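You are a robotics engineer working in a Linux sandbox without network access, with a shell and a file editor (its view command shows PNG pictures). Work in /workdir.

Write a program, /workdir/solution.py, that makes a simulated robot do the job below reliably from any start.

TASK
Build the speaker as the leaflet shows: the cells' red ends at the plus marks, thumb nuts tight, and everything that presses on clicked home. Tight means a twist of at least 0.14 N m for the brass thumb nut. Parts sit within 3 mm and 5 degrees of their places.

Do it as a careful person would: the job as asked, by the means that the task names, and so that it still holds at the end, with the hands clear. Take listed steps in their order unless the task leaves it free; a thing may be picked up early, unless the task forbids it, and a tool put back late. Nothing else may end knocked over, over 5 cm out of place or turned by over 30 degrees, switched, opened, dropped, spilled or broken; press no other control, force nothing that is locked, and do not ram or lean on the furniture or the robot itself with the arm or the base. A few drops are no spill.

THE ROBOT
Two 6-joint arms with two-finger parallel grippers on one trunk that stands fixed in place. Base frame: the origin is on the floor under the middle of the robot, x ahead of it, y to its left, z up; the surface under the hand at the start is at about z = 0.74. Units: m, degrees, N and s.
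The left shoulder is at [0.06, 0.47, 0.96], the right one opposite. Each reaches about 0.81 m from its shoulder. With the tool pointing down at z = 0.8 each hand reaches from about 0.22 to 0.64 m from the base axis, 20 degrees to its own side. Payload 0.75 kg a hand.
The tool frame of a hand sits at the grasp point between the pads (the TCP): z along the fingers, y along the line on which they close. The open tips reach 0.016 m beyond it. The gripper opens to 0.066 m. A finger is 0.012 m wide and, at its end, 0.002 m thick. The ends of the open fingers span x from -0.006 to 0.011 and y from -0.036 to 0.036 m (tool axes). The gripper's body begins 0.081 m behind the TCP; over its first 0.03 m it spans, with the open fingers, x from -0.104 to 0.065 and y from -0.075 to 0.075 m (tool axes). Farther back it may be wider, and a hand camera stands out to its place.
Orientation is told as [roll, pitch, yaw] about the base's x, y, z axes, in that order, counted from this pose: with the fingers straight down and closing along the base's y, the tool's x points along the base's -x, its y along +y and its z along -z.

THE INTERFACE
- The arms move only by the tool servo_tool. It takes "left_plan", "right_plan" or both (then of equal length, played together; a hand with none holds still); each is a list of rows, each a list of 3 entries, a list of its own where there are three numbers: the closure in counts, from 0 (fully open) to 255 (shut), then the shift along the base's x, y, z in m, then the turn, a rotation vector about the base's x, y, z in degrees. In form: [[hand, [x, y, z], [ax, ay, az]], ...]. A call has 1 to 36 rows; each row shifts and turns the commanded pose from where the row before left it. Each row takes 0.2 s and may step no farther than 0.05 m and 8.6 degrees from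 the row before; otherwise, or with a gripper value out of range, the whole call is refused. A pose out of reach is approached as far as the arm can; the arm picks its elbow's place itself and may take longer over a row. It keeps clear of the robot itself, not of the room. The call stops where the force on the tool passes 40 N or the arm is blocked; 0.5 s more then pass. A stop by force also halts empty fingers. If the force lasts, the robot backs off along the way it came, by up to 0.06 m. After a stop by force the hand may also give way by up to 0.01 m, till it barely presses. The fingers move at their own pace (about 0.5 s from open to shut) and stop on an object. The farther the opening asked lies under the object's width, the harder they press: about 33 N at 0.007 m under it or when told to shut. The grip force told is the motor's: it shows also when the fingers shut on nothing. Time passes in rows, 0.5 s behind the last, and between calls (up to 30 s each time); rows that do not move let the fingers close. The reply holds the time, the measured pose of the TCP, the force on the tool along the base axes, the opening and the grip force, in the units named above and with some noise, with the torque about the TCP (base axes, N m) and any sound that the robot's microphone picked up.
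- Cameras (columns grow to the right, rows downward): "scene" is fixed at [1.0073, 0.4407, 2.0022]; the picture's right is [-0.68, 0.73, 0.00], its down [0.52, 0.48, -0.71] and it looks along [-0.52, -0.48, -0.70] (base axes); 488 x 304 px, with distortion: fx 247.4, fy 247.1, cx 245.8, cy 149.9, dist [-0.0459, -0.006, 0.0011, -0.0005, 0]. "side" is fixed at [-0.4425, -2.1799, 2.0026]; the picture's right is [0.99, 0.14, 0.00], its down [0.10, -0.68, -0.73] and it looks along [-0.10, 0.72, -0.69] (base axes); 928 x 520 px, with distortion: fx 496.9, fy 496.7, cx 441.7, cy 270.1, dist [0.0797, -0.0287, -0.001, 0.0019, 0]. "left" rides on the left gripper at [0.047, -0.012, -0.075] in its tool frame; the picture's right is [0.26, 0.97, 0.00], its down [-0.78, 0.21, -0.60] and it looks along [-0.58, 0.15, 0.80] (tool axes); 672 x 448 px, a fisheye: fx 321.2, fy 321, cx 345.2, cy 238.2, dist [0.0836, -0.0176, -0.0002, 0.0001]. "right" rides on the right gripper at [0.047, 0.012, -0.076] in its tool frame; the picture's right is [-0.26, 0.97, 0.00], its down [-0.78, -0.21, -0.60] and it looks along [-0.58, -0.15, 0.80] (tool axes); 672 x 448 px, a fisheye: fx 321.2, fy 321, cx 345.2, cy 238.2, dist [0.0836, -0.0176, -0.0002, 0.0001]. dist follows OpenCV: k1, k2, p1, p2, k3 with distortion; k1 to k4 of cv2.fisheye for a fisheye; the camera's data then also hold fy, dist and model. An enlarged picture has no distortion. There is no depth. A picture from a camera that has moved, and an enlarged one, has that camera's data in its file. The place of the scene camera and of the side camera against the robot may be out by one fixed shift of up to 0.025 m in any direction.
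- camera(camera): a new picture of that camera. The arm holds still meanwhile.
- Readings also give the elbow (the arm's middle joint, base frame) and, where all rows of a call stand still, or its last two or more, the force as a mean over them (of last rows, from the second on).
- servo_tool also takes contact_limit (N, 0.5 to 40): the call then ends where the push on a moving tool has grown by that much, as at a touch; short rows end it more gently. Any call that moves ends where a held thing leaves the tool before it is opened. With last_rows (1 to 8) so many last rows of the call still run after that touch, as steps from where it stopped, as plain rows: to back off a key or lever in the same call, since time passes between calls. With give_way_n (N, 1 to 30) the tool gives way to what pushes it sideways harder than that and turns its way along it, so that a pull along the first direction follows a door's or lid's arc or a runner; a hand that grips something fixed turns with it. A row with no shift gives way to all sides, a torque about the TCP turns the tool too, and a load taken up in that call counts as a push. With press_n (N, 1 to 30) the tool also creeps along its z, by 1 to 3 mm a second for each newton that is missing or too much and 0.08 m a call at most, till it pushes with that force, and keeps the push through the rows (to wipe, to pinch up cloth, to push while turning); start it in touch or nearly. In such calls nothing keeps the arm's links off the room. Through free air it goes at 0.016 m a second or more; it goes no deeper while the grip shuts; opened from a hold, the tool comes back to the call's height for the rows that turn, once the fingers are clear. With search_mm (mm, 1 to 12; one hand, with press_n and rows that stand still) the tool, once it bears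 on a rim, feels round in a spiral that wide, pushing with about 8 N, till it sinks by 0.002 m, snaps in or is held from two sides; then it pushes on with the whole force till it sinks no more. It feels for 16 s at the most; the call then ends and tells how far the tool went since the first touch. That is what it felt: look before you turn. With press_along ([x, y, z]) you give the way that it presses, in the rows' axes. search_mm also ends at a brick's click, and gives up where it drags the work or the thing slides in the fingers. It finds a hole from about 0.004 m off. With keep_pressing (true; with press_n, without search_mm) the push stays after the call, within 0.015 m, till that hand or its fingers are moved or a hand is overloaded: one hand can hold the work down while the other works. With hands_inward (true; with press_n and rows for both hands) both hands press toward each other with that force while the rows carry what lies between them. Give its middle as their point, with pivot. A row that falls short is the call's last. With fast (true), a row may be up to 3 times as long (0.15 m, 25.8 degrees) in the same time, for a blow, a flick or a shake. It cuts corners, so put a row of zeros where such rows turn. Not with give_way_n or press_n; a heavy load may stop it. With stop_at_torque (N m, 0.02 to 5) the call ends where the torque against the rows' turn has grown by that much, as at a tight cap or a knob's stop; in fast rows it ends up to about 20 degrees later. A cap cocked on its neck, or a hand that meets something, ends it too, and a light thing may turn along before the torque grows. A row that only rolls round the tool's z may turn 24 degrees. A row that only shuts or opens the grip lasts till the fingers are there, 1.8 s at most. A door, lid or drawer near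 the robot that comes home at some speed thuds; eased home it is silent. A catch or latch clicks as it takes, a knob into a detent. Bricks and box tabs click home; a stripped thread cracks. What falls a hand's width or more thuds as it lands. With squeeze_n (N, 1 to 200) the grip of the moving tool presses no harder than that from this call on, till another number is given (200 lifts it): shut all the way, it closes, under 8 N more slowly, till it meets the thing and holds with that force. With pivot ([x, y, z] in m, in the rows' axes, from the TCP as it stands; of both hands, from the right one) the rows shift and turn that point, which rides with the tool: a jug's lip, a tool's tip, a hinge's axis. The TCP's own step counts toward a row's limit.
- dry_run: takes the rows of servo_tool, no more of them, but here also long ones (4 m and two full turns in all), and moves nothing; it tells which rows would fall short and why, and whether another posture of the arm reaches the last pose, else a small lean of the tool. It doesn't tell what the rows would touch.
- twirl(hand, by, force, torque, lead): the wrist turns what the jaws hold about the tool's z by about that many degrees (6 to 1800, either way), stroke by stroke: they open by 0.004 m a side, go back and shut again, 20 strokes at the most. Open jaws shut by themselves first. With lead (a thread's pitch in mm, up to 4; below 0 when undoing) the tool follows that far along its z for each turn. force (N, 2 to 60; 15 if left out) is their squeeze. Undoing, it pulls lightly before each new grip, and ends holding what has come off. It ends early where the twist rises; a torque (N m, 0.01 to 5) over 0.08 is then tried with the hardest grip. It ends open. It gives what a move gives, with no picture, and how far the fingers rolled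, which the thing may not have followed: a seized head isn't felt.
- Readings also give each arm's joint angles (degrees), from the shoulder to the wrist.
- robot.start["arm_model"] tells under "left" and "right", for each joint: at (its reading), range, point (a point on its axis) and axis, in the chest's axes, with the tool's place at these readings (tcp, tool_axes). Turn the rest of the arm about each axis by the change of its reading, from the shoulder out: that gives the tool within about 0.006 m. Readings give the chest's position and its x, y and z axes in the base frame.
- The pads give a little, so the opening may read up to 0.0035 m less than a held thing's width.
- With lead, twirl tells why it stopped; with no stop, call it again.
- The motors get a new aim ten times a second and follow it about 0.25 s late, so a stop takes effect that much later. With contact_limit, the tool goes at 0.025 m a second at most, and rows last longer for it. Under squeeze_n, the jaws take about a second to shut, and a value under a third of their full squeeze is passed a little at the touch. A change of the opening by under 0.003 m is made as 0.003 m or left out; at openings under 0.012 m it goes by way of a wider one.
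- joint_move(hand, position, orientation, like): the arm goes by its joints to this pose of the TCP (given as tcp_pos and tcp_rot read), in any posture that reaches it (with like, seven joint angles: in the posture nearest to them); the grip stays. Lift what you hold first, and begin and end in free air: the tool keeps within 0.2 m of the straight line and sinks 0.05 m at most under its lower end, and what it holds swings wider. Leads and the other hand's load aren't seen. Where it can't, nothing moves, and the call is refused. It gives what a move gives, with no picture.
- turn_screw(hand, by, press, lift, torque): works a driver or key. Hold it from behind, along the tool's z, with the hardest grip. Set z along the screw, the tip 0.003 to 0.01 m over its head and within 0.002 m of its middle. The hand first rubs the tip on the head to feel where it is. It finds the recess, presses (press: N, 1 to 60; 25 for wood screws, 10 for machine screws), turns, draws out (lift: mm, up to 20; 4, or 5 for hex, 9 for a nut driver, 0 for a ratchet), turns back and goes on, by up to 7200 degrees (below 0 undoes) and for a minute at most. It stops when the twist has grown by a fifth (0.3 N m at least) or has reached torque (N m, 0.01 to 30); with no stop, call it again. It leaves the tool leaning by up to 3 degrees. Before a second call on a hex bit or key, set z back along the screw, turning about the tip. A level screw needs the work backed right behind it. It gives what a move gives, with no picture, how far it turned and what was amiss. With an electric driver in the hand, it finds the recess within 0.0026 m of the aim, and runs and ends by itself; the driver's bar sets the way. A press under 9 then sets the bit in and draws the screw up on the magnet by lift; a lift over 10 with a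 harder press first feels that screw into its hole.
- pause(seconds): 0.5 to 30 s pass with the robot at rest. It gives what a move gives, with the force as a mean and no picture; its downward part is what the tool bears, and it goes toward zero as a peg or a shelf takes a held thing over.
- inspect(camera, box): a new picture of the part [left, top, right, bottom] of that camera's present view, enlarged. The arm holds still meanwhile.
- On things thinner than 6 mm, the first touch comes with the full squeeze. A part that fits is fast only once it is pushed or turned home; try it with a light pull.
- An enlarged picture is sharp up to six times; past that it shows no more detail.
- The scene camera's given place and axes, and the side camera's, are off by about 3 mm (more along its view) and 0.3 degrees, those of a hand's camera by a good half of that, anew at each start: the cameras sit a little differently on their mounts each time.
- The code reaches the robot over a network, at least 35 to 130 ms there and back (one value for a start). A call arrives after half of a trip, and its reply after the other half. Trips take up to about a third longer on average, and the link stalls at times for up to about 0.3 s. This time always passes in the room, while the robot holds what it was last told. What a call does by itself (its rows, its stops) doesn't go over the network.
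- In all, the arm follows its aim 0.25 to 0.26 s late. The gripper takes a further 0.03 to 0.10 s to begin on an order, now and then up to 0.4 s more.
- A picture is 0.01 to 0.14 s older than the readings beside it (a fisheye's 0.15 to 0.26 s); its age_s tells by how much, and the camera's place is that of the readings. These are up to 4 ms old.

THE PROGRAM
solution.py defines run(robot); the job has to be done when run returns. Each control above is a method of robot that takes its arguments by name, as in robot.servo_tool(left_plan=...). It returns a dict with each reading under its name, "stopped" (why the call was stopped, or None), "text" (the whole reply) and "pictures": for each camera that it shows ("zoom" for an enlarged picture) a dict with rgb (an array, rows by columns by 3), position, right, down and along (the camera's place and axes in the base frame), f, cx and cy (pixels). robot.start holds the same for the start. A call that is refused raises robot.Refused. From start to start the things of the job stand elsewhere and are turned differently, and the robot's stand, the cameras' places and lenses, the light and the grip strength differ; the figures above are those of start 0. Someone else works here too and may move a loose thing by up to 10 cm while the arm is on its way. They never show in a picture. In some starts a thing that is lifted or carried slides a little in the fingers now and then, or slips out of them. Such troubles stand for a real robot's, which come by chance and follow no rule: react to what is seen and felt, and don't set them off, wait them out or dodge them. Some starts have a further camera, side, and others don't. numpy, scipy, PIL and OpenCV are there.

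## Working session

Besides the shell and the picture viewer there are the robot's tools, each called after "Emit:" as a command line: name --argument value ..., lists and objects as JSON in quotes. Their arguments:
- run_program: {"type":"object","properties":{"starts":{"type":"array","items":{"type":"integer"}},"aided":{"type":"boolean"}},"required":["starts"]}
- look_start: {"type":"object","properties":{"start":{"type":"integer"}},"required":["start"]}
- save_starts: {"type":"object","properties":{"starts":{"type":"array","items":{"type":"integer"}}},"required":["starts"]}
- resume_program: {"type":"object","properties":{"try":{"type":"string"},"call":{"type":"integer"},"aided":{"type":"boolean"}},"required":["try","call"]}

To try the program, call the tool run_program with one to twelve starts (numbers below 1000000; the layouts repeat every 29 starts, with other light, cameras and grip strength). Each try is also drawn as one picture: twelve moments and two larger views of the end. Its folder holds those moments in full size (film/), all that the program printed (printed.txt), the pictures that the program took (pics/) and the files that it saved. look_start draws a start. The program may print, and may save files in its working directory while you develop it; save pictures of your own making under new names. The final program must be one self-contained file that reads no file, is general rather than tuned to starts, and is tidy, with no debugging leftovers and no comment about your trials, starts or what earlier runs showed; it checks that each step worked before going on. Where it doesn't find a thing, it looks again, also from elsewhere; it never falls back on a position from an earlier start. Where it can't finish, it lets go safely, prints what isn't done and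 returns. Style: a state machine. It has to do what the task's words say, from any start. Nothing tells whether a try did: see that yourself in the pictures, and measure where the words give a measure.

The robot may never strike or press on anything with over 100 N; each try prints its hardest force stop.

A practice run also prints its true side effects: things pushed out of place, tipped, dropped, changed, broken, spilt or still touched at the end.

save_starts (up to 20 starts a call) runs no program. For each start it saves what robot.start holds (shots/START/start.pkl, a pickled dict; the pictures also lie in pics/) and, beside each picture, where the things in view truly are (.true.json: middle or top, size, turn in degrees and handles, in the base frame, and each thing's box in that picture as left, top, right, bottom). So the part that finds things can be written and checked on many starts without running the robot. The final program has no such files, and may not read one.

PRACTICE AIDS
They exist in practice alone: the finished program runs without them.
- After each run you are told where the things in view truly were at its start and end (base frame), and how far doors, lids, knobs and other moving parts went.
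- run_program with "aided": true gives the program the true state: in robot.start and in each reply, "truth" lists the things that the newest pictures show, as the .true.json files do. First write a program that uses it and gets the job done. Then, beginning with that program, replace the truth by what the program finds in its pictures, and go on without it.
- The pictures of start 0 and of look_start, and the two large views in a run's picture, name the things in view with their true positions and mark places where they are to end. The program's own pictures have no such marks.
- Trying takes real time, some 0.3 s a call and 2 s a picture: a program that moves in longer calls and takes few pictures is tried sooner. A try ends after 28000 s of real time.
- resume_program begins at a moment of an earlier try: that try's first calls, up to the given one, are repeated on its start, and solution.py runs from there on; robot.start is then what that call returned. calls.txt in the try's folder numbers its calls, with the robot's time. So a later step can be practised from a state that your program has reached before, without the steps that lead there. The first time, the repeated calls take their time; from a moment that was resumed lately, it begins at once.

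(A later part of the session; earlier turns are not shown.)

```bash
cd /workdir; cat src/f_plan.py src/g_bench.py; cat dev/harness.py dev/_stop.py dev/_patch.py dev/resume.py dev/guard.py dev/lg.sh; head -c 600 dev/_res.py
```

```text
# ---------------------------------------------------------------- planning

LEANS = np.array([0, 6, 12, 17, 22, 27, -8]) * DEG
HOVER = 0.045
FINGER_POINTS = np.array([(x, y, z) for z, xs, ys in ((16.4, (-1.8, 3.5, 8.7), (0.8,)), (8, (-5, 10.5), (0.5, 5)), (0, (-8, 2, 12), (8.5,)),
                                                      (-10, (-12, 1, 14), (13,)), (-30, (-20, 18), (22,)))
                          for x in xs for y in ys]) * MM
BODY_POINTS = np.array([(x, y, z) for x, z in ((72, -62), (40, -55), (-104, -81)) for y in (-35, 0, 35)]) * MM


def hand_points(opening):
    finger = FINGER_POINTS + (0, opening / 2, 0)
    return np.r_[finger, finger * (1, -1, 1), BODY_POINTS]


def clearance(poses, opening, obstacles):
    """For each tool pose, about how far the hand stays from the obstacles (shape, pose), up to 0.01 m."""
    points = np.einsum("nij,kj->nki", poses[:, :3, :3], hand_points(opening)) + poses[:, None, :3, 3]
    room = np.full(points.shape[:2], 0.01)
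    for shape, pose in obstacles:
        local = carry(inverse(pose), points)
        near = (np.abs(local - shape.middle) < shape.size / 2 + 0.01).all(-1)
        for planes in shape.blocks if near.any() else ():
            room[near] = np.minimum(room[near], (local[near] @ planes[:, :3].T + planes[:, 3]).max(1))
    return room.min(1)


def grip_pose(spot, heading, lean, pad_x=3 * MM):
    """The tool pose with the pads over the spot and the lowest fingertip at its height."""
    pose = tool_pose((0, 0, 0), heading, lean)
    pad, tips = carry(pose, (pad_x, 0, 11 * MM)), carry(pose, [(-1.8 * MM, 0, 16.4 * MM), (8.7 * MM, 0, 16.4 * MM)])
    pose[:3, 3] = spot - (pad[0], pad[1], tips[:, 2].min())
    return pose


def jaw_width(part):
    return min(part.width + (0.009 if part is CELL else 0.012), OPEN_WIDTH)


def best_spin(arm, part, place, grip, obstacles, opening):
    """The cost of the best way to have the part at this place with this grip, and the part's pose for it."""
    spins = np.arange(0, 360 if part.round else 1, 10) * DEG
    poses = np.array([place @ frame(about_z(spin)) for spin in spins])
    tools = poses @ grip
    strain = np.maximum(arm.strain(tools), arm.strain(shift(z=part.entry + 0.03) @ tools))
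    twist = np.abs(wrap(heading_of(tools) - arm.bearing(tools[:, :3, 3])))
    cost = np.where(strain < 1, strain ** 2 + 0.15 * twist, np.inf)
    if np.isfinite(cost).any():
        cost += 1.5 * np.maximum(1 - clearance(tools, opening, obstacles) / (4 * MM), 0) ** 2
    best = int(np.argmin(cost))
    return cost[best], poses[best]


def plan_grip(arm, part, source, target, loose, built, leans=LEANS):
    """The best grip that suits both places: (cost, tool pose in the part's frame, the part's pose as picked)."""
    best = (np.inf, None, None)
    for heading in part.headings:
        for lean in leans:
            grip = grip_pose(part.spot, heading, lean, 0.0 if part is NUT else 3 * MM)
            cost, picked = best_spin(arm, part, source, grip, loose, jaw_width(part))
            if np.isfinite(cost):
                cost += best_spin(arm, part, target, grip, built, part.width + 0.006)[0] + 0.6 * (lean / (20 * DEG)) ** 2
            if cost < best[0]:
                best = (cost, grip, picked)
    return best


def footprint(shape, pose, count=13):
    low, high = shape.corners.min(0), shape.corners.max(0)
    if shape.round_about == 2:
        return carry(pose, ring_points(high[0], 0, 8))
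    corners = np.array([(low[0], low[1], 0), (high[0], low[1], 0), (high[0], high[1], 0), (low[0], high[1], 0)])
    return carry(pose, np.vstack([np.linspace(a, b, count) for a, b in zip(corners, np.roll(corners, -1, axis=0))]))


def flat_distance(shape, poses, points):
    """How far the nearest of the points lies outside the shape's outline from above, for each pose."""
    local = np.einsum("nki,nij->nkj", points - poses[:, None, :3, 3], poses[:, :3, :3])[..., :2]
    if shape.round_about == 2:
        return np.linalg.norm(local, axis=-1).min(1) - shape.size[0] / 2
    beyond = np.abs(local) - shape.size[:2] / 2
    return (np.linalg.norm(np.maximum(beyond, 0), axis=-1) + np.minimum(beyond.max(-1), 0)).min(1)


def flat_poses(xs, ys, yaws, z=TABLE_Z):
    return np.array([frame(about_z(yaw), (x, y, z)) for x, y, yaw in zip(xs, ys, yaws)])


def shell_trouble(poses, left, right, table_edge):
    """By how much (m) the worst of the later steps would be out of easy reach, for each pose of the shell."""
    def beyond(arm, x, y, allowance):
        place = poses[:, :2, :2] @ (x * MM, y * MM) + poses[:, :2, 3]
        return np.linalg.norm(place - arm.shoulder[:2], axis=1) - (arm.upper_arm + arm.forearm - 0.035) - allowance

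    terms = [beyond(left, 0, y, 0.055) for y in (-18, 18)] + [beyond(left, -110, 0, 0.0), beyond(right, -24, 0, 0.06)]
    terms += [np.minimum(beyond(left, x, y, 0.0), beyond(right, x, y, 0.0)) for x, y in STUD_PLACES]
    nearest = np.min([poses[:, 0, :2] @ np.multiply(place, MM) + poses[:, 0, 3] for place in STUD_PLACES], axis=0)
    return np.max(terms, axis=0) + 10 * np.maximum(max(table_edge + 0.016, 0.24) - nearest, 0)


def shell_grips():
    """Ways to take the shell by a wall, and how good each is."""
    walls = [((x, y * 53.75), heading) for x in (0, -45, 45, -85, 85) for y in (-1, 1) for heading in (0, 180)]
    walls += [((x * 128.75, 0), heading) for x in (-1, 1) for heading in (90, 270)]
    grips = [(grip_pose(np.array([*spot, WALL_TOP - 15]) * MM, heading * DEG, lean * DEG), abs(spot[0]) / 400 + lean / 60)
             for spot, heading in walls for lean in (0, 12, 24)]
    return np.array([grip for grip, _ in grips]), np.array([cost for _, cost in grips])


def plan_drag(arms, start, goal, obstacles, table_edge):
    """The first stretch of the best way to slide the shell to the goal: (arm, grip, the shell's poses on the way)."""
    spots = flat_poses(*np.array(np.meshgrid(table_edge + np.arange(0.1, 0.25, 0.01), goal[1, 3] + np.arange(-0.1, 0.1, 0.005), 0.0)).reshape(3, -1))
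    room = np.linalg.norm(spots[:, None, :2, 3] - obstacles[:, :2], axis=2).min(1) - np.hypot(0.13, 0.055)
    worth = np.minimum(room, 0.015) - 0.05 * np.linalg.norm((spots - goal)[:, :2, 3], axis=1)
    hub = spots[np.argmax(worth), :2, 3]
    first, least = np.r_[start[:2, 3], yaw_of(start)], wrap(yaw_of(goal) - yaw_of(start))
    grips, grip_costs = shell_grips()
    best = (np.inf, None)
    for swing in (least, least - np.sign(least) * 2 * np.pi):
        last = np.r_[goal[:2, 3], first[2] + swing]
        for corners in ([first, last], [first, np.r_[hub, first[2]], np.r_[hub, last[2]], last],
                        [first, np.r_[first[0], hub[1], first[2]], np.r_[hub, first[2]], np.r_[hub, last[2]], last]):
            path = [first]
            for a, b in zip(corners, corners[1:]):
                path += list(np.linspace(a, b, int(np.linalg.norm((b - a) * (1, 1, 0.14)) / 0.012) + 2)[1:])
            poses = flat_poses(*np.array(path).T)
            room = flat_distance(SHELL, poses, obstacles)
            cost = 300 * max(0.0, min(0.006, room[0], room[-1]) - room.min()) + 0.01 * len(poses)
            tools = poses[:, None] @ grips
            strain = np.array([arm.strain(tools) for arm in arms])
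            usable = np.array([arm.strain(shift(z=0.035) @ tools) for arm in arms]) < 1
            usable &= strain < 0.9
            stretch, at = None, 0
            for _ in range(4):
                lengths = np.cumprod(usable[:, at:], axis=1).sum(1)
                k, g = np.unravel_index(np.argmax(lengths - grip_costs - strain[:, at:].mean(1).clip(0, 1) / 2), lengths.shape)
                if lengths[k, g] < 2:
                    break
                stretch = stretch or (arms[k], grips[g], poses[:lengths[k, g]])
                at, cost = at + lengths[k, g] - 1, cost + 1
                if at == len(poses) - 1:
                    break
            cost += 0.3 * (len(poses) - 1 - at)
            if stretch and cost < best[0]:
                best = (cost, stretch)
    return best[1]


# ---------------------------------------------------------------- the bench

PANEL_REGION, GRILLE_REGION, SHELL_REGION = (0.555, 0.275), (0.485, -0.345), (0.49, -0.02)
SURVEY_ANGLES = ((0.25, 45, 0), (0.22, -45, 12))
CLOSE_ANGLES = ((0.28, 0, 0), (0.15, 35, 0), (0.15, -35, 0))
FOUND = 0.55


class Item:
    """A loose part where it was last seen."""

    def __init__(self, part, seen):
        self.part, self.pose, self.score = part, seen.pose, seen.score


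def loose_spread(part, across):
    """How far a loose part may lie from where it is believed to be."""
    return leeway(7, 5, across, 5) if part is BOARD else leeway(0.6, 4, across, 3)


def spot_parts(view, part, centre, extent, others):
    """All parts of a kind that lie in a region of the view."""
    shape, found = part.shape, []
    turns = np.arange(0, 1 if part.round else 360, 4 if part is PANEL else 7) * DEG
    pitch = np.clip(shape.size.max() / 12, 1.5 * MM, 4 * MM)
    for start in view.seek(shape, frame(None, (*centre[:2], part.rest)), extent, turns, pitch, 7 if part is NUT else 4, others):
        prior = covariance(shape, start, loose_spread(part, 4))
        seen = view.fit(shape, start, prior, 2 * pitch, others)
        for tilt in np.array([(10, 0), (-10, 0), (0, 10), (0, -10)]) * DEG if part is BOARD and not found else ():
            if 0.2 < seen.score < 0.75:
                other = view.fit(shape, start, prior, 2 * pitch, others, nudge(start, np.r_[tilt, 0, 0, 0, 0]))
                seen = max(seen, other, key=lambda sighting: sighting.score)
        if seen.score > FOUND and seen.shown > 0.45:
            found.append(Item(part, seen))
    return found


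class Bench:
    """What is known of the table: the shell, what is built into it, the trays and the loose parts."""

    def __init__(self):
        self.steps = leaflet()
        self.shell = None
        self.stock, self.trays = [], {}
        self.table_edge = None

    @property
    def closed(self):
        return any(step.done for step in self.steps if step.part is PANEL)

    def built(self):
        return [(SHELL, self.shell)] + [(step.part.shape, self.shell @ step.seat) for step in self.steps if step.done]

    def loose(self, but=None):
        return [(item.part.shape, item.pose) for item in self.stock if item is not but]

    def wanted(self):
        return list(dict.fromkeys(step.part for step in self.steps if not step.done))

    def obstacles(self):
        """Points round all that stands on the table but the shell."""
        return np.vstack([footprint(TRAY, tray, 30) for tray in self.trays.values()]
                         + [footprint(shape, pose) for shape, pose in self.loose()])

    def enter(self, item):
        """Adds a loose part, unless a better sighting claims its place or enough of its kind are known."""
        def clash(other):
            apart = np.linalg.norm((item.pose - other.pose)[:2, 3])
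            if item.part is other.part:
                return apart < 0.8 * item.part.shape.size[:2].min()
            big, small = sorted((item, other), key=lambda entry: -entry.part.shape.size[0])
            return flat_distance(big.part.shape, big.pose[None], small.pose[None, :3, 3])[0] < (-0.005 if big.part is BOARD else 0)

        rivals = [other for other in self.stock if clash(other)]
        if all(other.score * other.part.shape.size[0] ** 0.2 < item.score * item.part.shape.size[0] ** 0.2 for other in rivals):
            self.stock = [other for other in self.stock if other not in rivals] + [item]
        kind = sorted((other for other in self.stock if other.part is item.part), key=lambda other: -other.score)
        needed = sum(step.part is item.part and not step.done for step in self.steps)
        self.stock = [other for other in self.stock if other not in kind[needed:]]

    def take_in(self, view, centre, extent, parts):
        for part in parts:
            for item in spot_parts(view, part, centre, extent, self.built()):
                self.enter(item)

    def patches(self):
        """The middles of the patches of table where loose parts may lie, and the arm that sees each best."""
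        left, right = self.trays["left"], self.trays["right"]
        middle = (left[:3, 3] + right[:3, 3]) / 2
        near = [("left", carry(left, (-0.06, 0, 0))), ("left", middle + (-0.08, 0.03, 0)), ("left", middle + (0.08, 0.03, 0)),
                ("right", carry(right, (-0.07, 0, 0))), ("right", carry(right, (0.07, 0, 0))),
                ("right", middle + (-0.08, -0.1, 0)), ("right", middle + (0.08, -0.1, 0))]
        far = [(side, carry(self.trays[side], (x, y * sign, 0))) for side, sign in (("left", 1), ("right", -1))
               for x, y in ((0.1, 0), (-0.1, 0.17), (0.08, 0.17), (-0.17, 0), (0.22, 0))]
        return near, far

    def sight_speaker(self, view, across, near=None):
        """Fits the shell, or the panel once that is on; gives the sighting as one of the shell."""
        seat = shift(z=PANEL_SEAT * MM * self.closed)
        shape = PANEL.shape if self.closed else SHELL
        others = [thing for thing in self.built()[1:] if thing[0] is not shape]
        pivot = None if near is None else frame(None, near)
        seen = pinpoint(view, shape, self.shell @ seat, leeway(0.6, 0.4 + across / 5, across, 3), others, pivot)
        seen.pose = seen.pose @ inverse(seat)
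        return seen

    def faces_right_way(self, view, pose):
        """The shell looks alike when turned round but for two pins: above 0 if they are where this pose has them."""
        spread = leeway(0.1, 0.1, 0.3, 0.3)
        scores = [view.fit(PINS, guess, spread, 0.5 * MM).agreement for guess in (pose, pose @ frame(about_z(np.pi)))]
        return scores[0] - scores[1]

    def find_table_edge(self, view):
        """The table's near edge: the first line across the view, nearer than the trays, where its colour ends."""
        limit = min(footprint(TRAY, tray)[:, 0].min() for tray in self.trays.values()) - 0.012
        middle = (self.trays["left"][1, 3] + self.trays["right"][1, 3]) / 2
        xs = limit - np.arange(0, 0.12, 0.001)
        grid = np.stack(np.meshgrid(xs, middle + np.arange(-0.1, 0.2, 0.004), [TABLE_Z], indexing="ij"), -1)[:, :, 0]
        seen = view.shows(grid.reshape(-1, 3), self.built()).reshape(grid.shape[:2])
        colours = view.sample(view.image, view.project(grid))
        both = seen[5:] & seen[:-5]
        changed = np.linalg.norm(colours[5:] - colours[:-5], axis=2) > 0.12 * np.linalg.norm(colours[:-5], axis=2)
        lines = np.flatnonzero((changed & both).sum(1) > np.maximum(0.75 * both.sum(1), 15))
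        self.table_edge = xs[lines[0] + 5] if len(lines) else limit

    def best_place(self, left, right):
        """Where on the free table the shell is easiest to work on."""
        middle = (self.trays["left"][1, 3] + self.trays["right"][1, 3]) / 2
        grid = np.meshgrid(max(self.table_edge, 0.22) + np.arange(0.058, 0.16, 0.006), middle + np.arange(-0.08, 0.081, 0.006),
                           np.arange(-120, -59, 5) * DEG)
        poses = flat_poses(*np.array(grid).reshape(3, -1))
        room = flat_distance(SHELL, poses, self.obstacles())
        cost = shell_trouble(poses, left, right, self.table_edge) + 10 * np.maximum(0.008 - room, 0)
        return poses[np.argmin(cost + 0.01 * np.abs(poses[:, 0, 0]))]

    def resting_spots(self, part):
        """Free places, on the panel or the table, where one hand can leave a part for the other."""
        radius = part.shape.size[0] / 2
        spots = []
        if self.closed and radius < 0.027:
            spots = [self.shell @ shift(x * MM, y * MM, PANEL_TOP * MM) for x in (-85, -42, 42, 85) for y in (-42, 42)]
        grid = np.meshgrid(self.table_edge + np.arange(0.04, 0.4, 0.02), np.arange(-0.16, 0.161, 0.04), [0.0])
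        table = flat_poses(*np.array(grid).reshape(3, -1))
        obstacles = np.vstack([self.obstacles(), footprint(SHELL, self.shell, 27)])
        free = (flat_distance(part.shape, table, obstacles) > 0.018)
        for shape, pose in [(SHELL, self.shell)] + [(TRAY, tray) for tray in self.trays.values()]:
            free &= (np.abs(carry(inverse(pose), table[:, :3, 3])[:, :2]) > shape.size[:2] / 2).any(1)
        spots += sorted(table[free], key=lambda spot: spot[0, 3] + abs(spot[1, 3]))[:10]
        return spots


# ================= development harness (not part of the final program)
import pickle as _pk, io as _io, os as _os, time as _tm, traceback as _tb, base64 as _b64, zlib as _zl
np.set_printoptions(precision=2, suppress=True, linewidth=200)
_NAMED = {k: v for k, v in list(globals().items()) if isinstance(v, (Part, Shape))}
_NAMED.update({k + '.shape': v.shape for k, v in list(_NAMED.items()) if isinstance(v, Part)})
_IDS = {id(v): k for k, v in _NAMED.items()}
class _H: calls = 0; robot = None; job = None; log = None; views = []; truth = {}; stop = None; pics = 0; t0 = _tm.time(); time = 0
class _P(_pk.Pickler):
    def persistent_id(self, o):
        if o is _H.robot and o is not None: return 'robot'
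        return _IDS.get(id(o))
    def reducer_override(self, o):
        if isinstance(o, type) and o.__name__ in ('Job', 'Arm', 'Eye', 'Bench', 'Item', 'Step', 'Sighting', 'Shape'): return (_pk.loads, (_pk.dumps(None),)) if 0 else NotImplemented
        return NotImplemented
def _flat(o, memo):
    if o is _H.robot and o is not None: return ('@', 'robot')
    if id(o) in _IDS: return ('@', _IDS[id(o)])
    if type(o).__name__ in ('Job', 'Arm', 'Eye', 'Bench', 'Item', 'Step', 'Sighting'):
        if id(o) not in memo:
            memo[id(o)] = None
            memo[id(o)] = (type(o).__name__, {k: _flat({a: b for a, b in v.items() if a not in ('pictures', 'truth')} if k == 'reply' else v, memo) for k, v in o.__dict__.items()})
        return ('#', id(o))
    if isinstance(o, dict): return ('d', [(_flat(k, memo), _flat(v, memo)) for k, v in o.items()])
    if isinstance(o, (list, tuple, set)): return (type(o).__name__[0], [_flat(v, memo) for v in o])
    return ('v', o)
def _unflat(data, robot):
    root, memo = data
    objs = {k: globals()[n].__new__(globals()[n]) for k, (n, _) in memo.items()}
    def u(x):
        t, v = x
        if t == '@': return robot if v == 'robot' else _NAMED[v]
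        if t == '#': return objs[v]
        if t == 'd': return {u(a): u(b) for a, b in v}
        if t in 'lts': return {'l': list, 't': tuple, 's': set}[t](u(a) for a in v)
        return v
    for k, (_, d) in memo.items(): objs[k].__dict__.update({a: u(b) for a, b in d.items()})
    return u(root)
def say(*a):
    if _H.log: print(*a, file=_H.log, flush=True)
def _pp(P): return '(%.1f %.1f %.1f | %.1f %.1f %.1f)' % (*(P[:3, 3] / MM), P[0, 2] / DEG, P[1, 2] / DEG, yaw_of(P) / DEG)
class _Robot:
    def __init__(self, r): self._r = r; self.start = r.start; self.Refused = r.Refused
    def __getattr__(self, name):
        f = getattr(self._r, name)
        def call(**kw):
            try: r = f(**kw)
            finally: _H.calls += 1
            _H.time = r.get('time', _H.time)
            if 'truth' in r: _H.truth = r['truth']
            if name in ('inspect', 'camera'): _H.pics += 1; return r
            side = kw.get('hand') or ('left' if 'left_plan' in kw else 'right')
            rows = kw.get(side + '_plan') or []
            extra = ' / '.join(l for l in r['text'].split('\n') if not l.startswith(('time', 'left_', 'right_', 'chest', 'truth', 'stops so far')) and 'joints allow' not in l)[:600]
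            say('  %d t%.0f %s %s n%d d%s %s-> p%s F%s T%s o%.1f g%.0f %s' % (_H.calls, _H.time, name[:5], side[0], len(rows), np.round(np.sum([x[1] for x in rows], 0) / MM, 1) if rows else '',
                {k: v for k, v in kw.items() if 'plan' not in k and k != 'hand'} or '', np.round(np.array(r[side + '_tcp_pos']) / MM, 1), np.array(r[side + '_force']), np.array(r[side + '_torque']), r[side + '_opening'] / MM, r[side + '_grasp_force'], extra))
            return r
        return call
_look0 = Eye.look
def _look(self, points, covers=()):
    v = _look0(self, points, covers); v.rec = dict(n=len(_H.views), call=_H.calls, state=_H.job.state, side=self.arm.side, camera=v.camera, f=v.focal, c=v.centre, opening=self.arm.opening, tool=self.arm.pose, joints=self.arm.joints.copy(), fits=[], truth=_H.truth,
        jpg=cv2.imencode('.jpg', v.rgb[:, :, ::-1], [cv2.IMWRITE_JPEG_QUALITY, 95, cv2.IMWRITE_JPEG_SAMPLING_FACTOR, cv2.IMWRITE_JPEG_SAMPLING_FACTOR_444])[1])
    _H.views.append(v.rec); say(' view', v.rec['n'], self.arm.side, 'call', _H.calls, _pp(self.arm.pose)); return v
Eye.look = _look
def _rec(view, shape, seen, guess=None, tag='', others=()):
    if not hasattr(view, 'rec'): return
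    names = lambda things: [(_IDS[id(s)], p) for s, p in things if id(s) in _IDS]
    view.rec['fits'].append(dict(shape=_IDS.get(id(shape)), pose=seen.pose.copy(), score=seen.score, guess=guess, others=names([*view.covers, *others])))
    say('   %s %s s%.2f' % (tag, shape.name, seen.score), *(['a%.2f sh%.2f t%.2f' % (seen.agreement, seen.shown, seen.tone)] if isinstance(seen, Sighting) else []), _pp(seen.pose), '' if guess is None else 'd' + str(gap(seen.pose, guess) / np.repeat([DEG, MM], 3)))
_pin0, _dis0, _spot0 = pinpoint, discover, spot_parts
def pinpoint(view, shape, guess, spread, others=(), *a, **k):
    s = _pin0(view, shape, guess, spread, others, *a, **k); _rec(view, shape, s, guess, 'pin', others); return s
def discover(view, shape, *a, **k):
    f = _dis0(view, shape, *a, **k)
    for s in f[:2]: _rec(view, shape, s, None, 'dis')
    return f
def spot_parts(view, part, *a, **k):
    f = _spot0(view, part, *a, **k)
    for s in f: _rec(view, part.shape, s, None, 'spot')
    return f
_cal0 = Eye.calibrate
def _cal(self):
    r = _cal0(self); say('   cal', self.arm.side, self.arm.errors / DEG, self.mount_turn / DEG, 'mount', (self.mount - self.given_mount)[:3, 3] / MM, [_pp(p) for p in r.values()][-2:]); return r
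Eye.calibrate = _cal
_adv0 = Job.advance
def _adv(self):
    st = self.state; k = self.bench.steps.index(self.step) if self.step else -1
    memo = {}; _pk.dump((_flat(self, memo), memo), open('snap_%04d_%s.pkl' % (_H.calls, st), 'wb'))
    say('STATE', st, 'call', _H.calls, 'step', k, self.step and self.step.part.name, self.arm.side, 't%.0f real%.0f' % (_H.time, _tm.time() - _H.t0))
    if _H.stop and _H.stop(self): self.state = 'finish'; return
    _adv0(self)
    if st in ('take_stock', 'search', 'survey'):
        say(' shell', _pp(self.bench.shell) if self.bench.shell is not None else None, 'edge', self.bench.table_edge, 'trays', [_pp(p) for p in self.bench.trays.values()])
        for i in self.bench.stock: say('  stock', i.part.name, '%.2f' % i.score, _pp(i.pose))
    if st == 'choose' and self.state == 'pick': say(' plan', self.arm.side, 'lean %.0f' % (np.arccos(min(1, -self.grip[2, 2])) / DEG), 'spot', None if self.spot is None else _pp(self.spot))
Job.advance = _adv
_print0 = print
def print(*a, **k):
    if 'file' not in k: say('!!', *a)
    _print0(*a, **k)
RESUME = None
def run(robot):
    _H.log = open('log.txt', 'w'); _H.robot = robot = _Robot(robot)
    try:
        if RESUME:
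            _H.calls = RESUME[0]; _H.job = job = _unflat(_pk.loads(_zl.decompress(_b64.b64decode(RESUME[1]))), robot)
            if 'patch_job' in globals(): patch_job(job)
        else: _H.job = job = Job(robot)
        job.run()
    except Exception: print(_tb.format_exc()[-900:])
    finally: _pk.dump(_H.views, open('views.pkl', 'wb')); print('calls', _H.calls, 'pics', _H.pics, 'sim %.0f real %.0f' % (_H.time, _tm.time() - _H.t0))
_H.stop=lambda j: j.state=="choose" and j.bench.steps[4].done

def patch_job(job):
    for s,n in zip(job.bench.steps,leaflet()): s.seat=n.seat
# resume.py RUN CALL STATE -> writes dev/_res.py
import sys,glob,zlib,base64
f=glob.glob(f'/workdir/runs/{sys.argv[1]}/snap_{int(sys.argv[2]):04d}_{sys.argv[3]}.pkl')[0]
open('/workdir/dev/_res.py','w').write(f"\nRESUME=({int(sys.argv[2])},{base64.b64encode(zlib.compress(open(f,'rb').read()))!r})\n")


import faulthandler as _fh, sys as _sys
_run_inner = run
def run(robot):
    _fh.dump_traceback_later(LIMIT_S, exit=True, file=_sys.__stderr__)
    try: _run_inner(robot)
    finally: _fh.cancel_dump_traceback_later()
#!/bin/bash
# lg.sh RUN FROM TO  : log between call numbers
awk -v a=$2 -v b=$3 '/^  [0-9]+ t/{c=$1} c>=a && c<=b' /workdir/runs/$1/log.txt | sed -E 's#(left|right) joints allow a turn about the tool.s z of: \[[^]]*\]( / )?##; s#stops so far: [0-9]+, the hardest at [0-9]+ N( / )?##; s/ servo / /; s/ +/ /g; s/\[ /[/g; s/ \]/]/g' | cut -c1-${4:-300}

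RESUME=(233,b'eJzNXAlYjF8Xn3YtCMnuP1kiKu0b5ranRSpRKmqqqWnKzJimqKSJRDWhDLJHZE/IXt0QIUtSthYtaEGFohJ97ztLzUSM/r7v+ebxmPvee+55z++cc897zn3nxhDfFuyKYX+YIpNZ8ZJ5Pl8P2UbFsiJZ03kXTDEbijfawZSgUbwpdBZTxJhFlIhlMcXxtOXByKUvaykyKhKK9AQR/OisWBYREy+pUXGdhbJCrmSRqQH+RN6IvP33Q5wRAtIhx09MlOcnYIoTwgjBLKI0wl+ACmkzKnvY881A2w7P81k97JkS3gSyD5E9UPSSM4UphgguICNTPJhOoHKIpP25XQF0Aocqr5ZH5U8LoKJwFMkhy6lh6p4+FBpBfXlIED0AT6Phw1hMOU8awYdCDqbTQnzorK3I7dmULKYU2ZdDspVli1nPMhPxZm1gObGm24rYituKI4KrMiV86WFUAjpJ1M+AFbeRMy7GFJnDsre3t+lGPuz/bDF0lnecGUM68/XRDS+D4JUPNIfy7mb45fux4TSZYKAaHzrT1yobimr+Y/0K6Tf/+KCwRmw5WO9FhXtjycBXZ+mexhOBY
```

```bash
cd /workdir; head -c 3500 summ.txt; ls runs; cat dev/vw.py
```

```text
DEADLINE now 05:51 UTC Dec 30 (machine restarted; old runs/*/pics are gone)
!!! An endless loop in solution.py blocks run_program for 28000 s (lost 23 h that way). NO while True; always build with dev/guard.py watchdog. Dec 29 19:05 restarted work.
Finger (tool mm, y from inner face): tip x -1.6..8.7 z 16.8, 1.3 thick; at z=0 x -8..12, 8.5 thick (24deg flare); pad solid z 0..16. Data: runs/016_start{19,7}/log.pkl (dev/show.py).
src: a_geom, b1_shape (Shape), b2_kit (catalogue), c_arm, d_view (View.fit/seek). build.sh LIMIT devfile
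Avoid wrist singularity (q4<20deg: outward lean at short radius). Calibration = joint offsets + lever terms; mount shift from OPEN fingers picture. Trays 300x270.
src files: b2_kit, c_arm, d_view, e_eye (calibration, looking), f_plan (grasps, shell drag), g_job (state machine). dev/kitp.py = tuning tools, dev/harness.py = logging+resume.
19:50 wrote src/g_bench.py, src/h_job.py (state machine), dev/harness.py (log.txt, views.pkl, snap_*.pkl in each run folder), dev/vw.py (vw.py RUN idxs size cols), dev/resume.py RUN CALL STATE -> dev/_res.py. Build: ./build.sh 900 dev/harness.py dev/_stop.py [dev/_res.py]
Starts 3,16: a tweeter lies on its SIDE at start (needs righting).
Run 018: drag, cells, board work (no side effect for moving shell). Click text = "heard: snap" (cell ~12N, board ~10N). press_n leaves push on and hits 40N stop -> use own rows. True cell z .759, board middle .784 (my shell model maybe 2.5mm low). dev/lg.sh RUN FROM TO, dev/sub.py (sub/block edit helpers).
start 0 4 scene [1.0073 0.4407 2.0022] (304, 488, 3) 247.4 L [0.4009, 0.5861, 0.9309] R [0.323, -0.3618, 1.0336] [0.0001, 0.0, 0.96] [0.06, 0.47, 0.0] 321.2
    0 amplifier board [0.421, 0.341, 0.765] [0.096, 0.06, 0.027] 20.0 0 [0.752, 0.779]
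    0 brass thumb nut [0.425, 0.12, 0.75] [0.022, 0.022, 0.013] 82.0 0 [0.744, 0.757]
    0 brass thumb nut [0.433, 0.178, 0.75] [0.022, 0.022, 0.013] 82.0 0 [0.744, 0.757]
    0 brass thumb nut [0.441, 0.235, 0.75] [0.022, 0.022, 0.013] 82.0 0 [0.744, 0.757]
    0 brass thumb nut [0.449, 0.293, 0.75] [0.022, 0.022, 0.013] 82.0 0 [0.744, 0.757]
    0 lithium cell [0.489, 0.131, 0.753] [0.065, 0.018, 0.018] -98.0 0 [0.744, 0.762]
    0 lithium cell [0.537, 0.124, 0.753] [0.065, 0.018, 0.018] -98.0 0 [0.744, 0.762]
    0 round grille [0.552, -0.475, 0.752] [0.06, 0.058, 0.016] 88.0 0 [0.744, 0.76]
    0 round grille [0.556, -0.355, 0.752] [0.06, 0.058, 0.016] 88.0 0 [0.744, 0.76]
    0 speaker driver [0.637, -0.478, 0.763] [0.052, 0.052, 0.039] -92.0 0 [0.744, 0.783]
    0 speaker driver [0.641, -0.358, 0.763] [0.052, 0.052, 0.039] -92.0 0 [0.744, 0.783]
    0 speaker front panel [0.623, 0.181, 0.76] [0.26, 0.11, 0.004] -98.0 0 [0.758, 0.762]
    0 speaker shell [0.507, -0.133, 0.77] [0.26, 0.11, 0.06] 150.0 0 [0.74, 0.8]
    0 tweeter [0.468, -0.361, 0.755] [0.021, 0.021, 0.022] 117.0 0 [0.744, 0.765]
    0 tweeter [0.485, -0.483, 0.755] [0.021, 0.021, 0.022] 88.0 0 [0.744, 0.765]
    0 volume knob [0.487, -0.413, 0.753] [0.023, 0.023, 0.018] 88.0 0 [0.744, 0.762]
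start 1 4 scene [ 0.7295 -1.4841  2.2434] (304, 488, 3) 256.9 L [0.3478, 0.0557, 1.0099] R [0.3797, -0.3162, 1.0024] [0.0, 0.0, 0.96] [0.06, 0.47, 0.0] 321.2
    1 amplifier board [0.43, 0.38, 0.77] [0.096, 0.06, 0.027] -130.0 0 [0.757, 0.784]
    1 brass thumb nut [0.408, 0.243, 0.75] [0.022, 0.022, 0.013] 85.0 0 [0.744, 0.757]
    1 brass thumb nut [0.413, 0.301, 0.75] [0.022, 0.022, 0.013] 85.0 0 [0.744, 0.757]
    1 brass thumb nut [0.423, 0.417, 0.75] [0.022, 0.022, 0.013] 85.0 0 [0.744, 0.757]
    1 green button cap [0.425, -0.37, 0.751] [0.015, 0.015, 0.014] 93.0 0 [0.744, 0.758]
    1 lithium cell [0.472, 0.257, 0.753] [0.065, 0.018, 0.018] -95.0 0 [0.744, 0.762]
    1 lithium cell [0.519, 0.253, 0.753] [0.065, 0.018, 0.018] -95.0 0 [0.744, 0.762]
    1 round grille [0.539, -0.249, 0.752] [0.06, 0.058, 0.016] 93.0 0 [0.744, 0.76]
    1 round grille [0.545, -0.369, 0.752] [0.06, 0.058, 0.016] 93.0 0 [0.744, 0.76]
    1 speaker driver [0.624, -0.245, 0.763] [0.052, 0.052, 0.039] -87.0 0 [0.744, 0.783]
    1 speaker driver [0.63, -0.365, 0.763] [0.052, 0.052, 0.039] -87.0 0 [0.744, 0.783]
    1 speaker front panel [0.603, 0.314, 0.76] [0.26, 0.11, 0.004] -95.0 0 [0.758, 0.762]
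    1 speaker shell [0.516, -0.007, 0.77] [0.26, 0.11, 0.06] -175.0 0 [0.74, 0.8]
    1 tweeter [0.431, -0.224, 0.755] [0.021, 0.021, 0.022] -82.0 0 [0.744, 0.765]
    1 tweeter [0.479, -0.383, 0.755] [0.021, 0.021, 0.022] 93.0 0 [0.744, 0.765]
    1 volume knob [0.475, -0.313, 0.753] [0.023, 0.023, 0.018] 93.0 0 [0.744, 0.762]
start 2 4 scene [0.8335 0.5535 1.8375] (304, 488, 3) 234.9 L [0.4996, 0.469, 0.9839] R [0.3075, -0.406, 0.991] [-0.0001, 0.0001, 0.9601] [0.06, 0.47, 0.0] 321.2
    2 amplifier board [0.31, 0.345, 0.768] [0.096, 0.06, 0.027] 3.0 5 [0.751, 0.785]
    2 green button cap [0.273, -0.474, 0.751] [0.015, 0.015, 0.014] 88.0 0 [0.744, 0.758]
    2 lithium cell [0.325, 0.16, 0.753] [0.065, 0.018, 0.018] -89.0 0 [0.744, 0.762]
    2 lithium cell [002_start1
004_start0
005_start0
006_start2
007_start2
008_start15
008_start19
008_start2
009_start19
010_start19
011_start19
012_start19
013_start19
013_start7
014_start19
014_start7
015_start2
016_start19
016_start7
017_start0
017_start10
017_start17
017_start19
017_start25
017_start3
017_start6
017_start8
018_start19
018_start25
018_start3
018_start8
019_start106
019_start19
020_start19
021_start19
022_start19
023_start19
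024_start19
025_start19
# vw.py RUN "idx list" size cols [nofit]
import sys,pickle,glob; sys.path.insert(0,'/workdir'); sys.path.insert(0,'/workdir/dev')
import numpy as np,cv2
from plot import grid
src=''.join(open(f).read() for f in sorted(glob.glob('/workdir/src/*.py')))+open('/workdir/dev/harness.py').read()
exec(compile(src,'sol','exec'))
def load(run): return pickle.load(open(glob.glob(f'/workdir/runs/{run}/views.pkl')[0],'rb'))
def view(r):
    v=View(dict(f=r['f'],cx=r['c'][0],cy=r['c'][1],rgb=cv2.imdecode(r['jpg'],1)[:,:,::-1]),r['camera'],[(fingers_shape(r['opening']),r['tool'])]); return v
def snap(run,pat): return _unflat(pickle.load(open(sorted(glob.glob(f'/workdir/runs/{run}/snap_{pat}.pkl'))[-1],'rb')),None)
def overlay(v,im,shape,pose,others=()):
    e,_=v.edges_of(shape,pose,others)
    if len(e):
        fin=max(2,.45*MM/v.pixel_size(carry(pose,shape.middle))); off,st,_=v.probe(pose,e,1.5*fin)
        for u,o,k in zip(v.project(carry(pose,e[:,:3])),off,st): cv2.circle(im,tuple(np.round(u*16).astype(int)),22,(0,255,0) if k>.3 and abs(o)<.7*fin else (0,0,255),-1,cv2.LINE_AA,4)
def base(v): return np.ascontiguousarray((255*(v.rgb[:,:,::-1]/255)**.75).astype(np.uint8))
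def picture(r,size,fits=True,label=''):
    v=view(r); im=base(v)
    for f in r['fits'] if fits else ():
        if f['shape']: overlay(v,im,_NAMED[f['shape']],f['pose'],[(_NAMED[n],p) for n,p in f['others']])
    k=size/max(im.shape[:2]); im=cv2.resize(im,None,fx=k,fy=k,interpolation=cv2.INTER_AREA if k<1 else cv2.INTER_CUBIC); cv2.putText(im,f"{label}{r['n']} {r['state']}",(3,14),0,.5,(0,255,255)); return im
if __name__=='__main__':
    ims=[]
    for run in sys.argv[1].split(','):
        V=load(run); ims+=[picture(V[i],int(sys.argv[3]),len(sys.argv)<6,run.split('start')[-1]+':') for i in eval(sys.argv[2]) if i<len(V)]
    grid(ims,int(sys.argv[4]))
__all__=[k for k in globals() if not k.startswith('__')]
```

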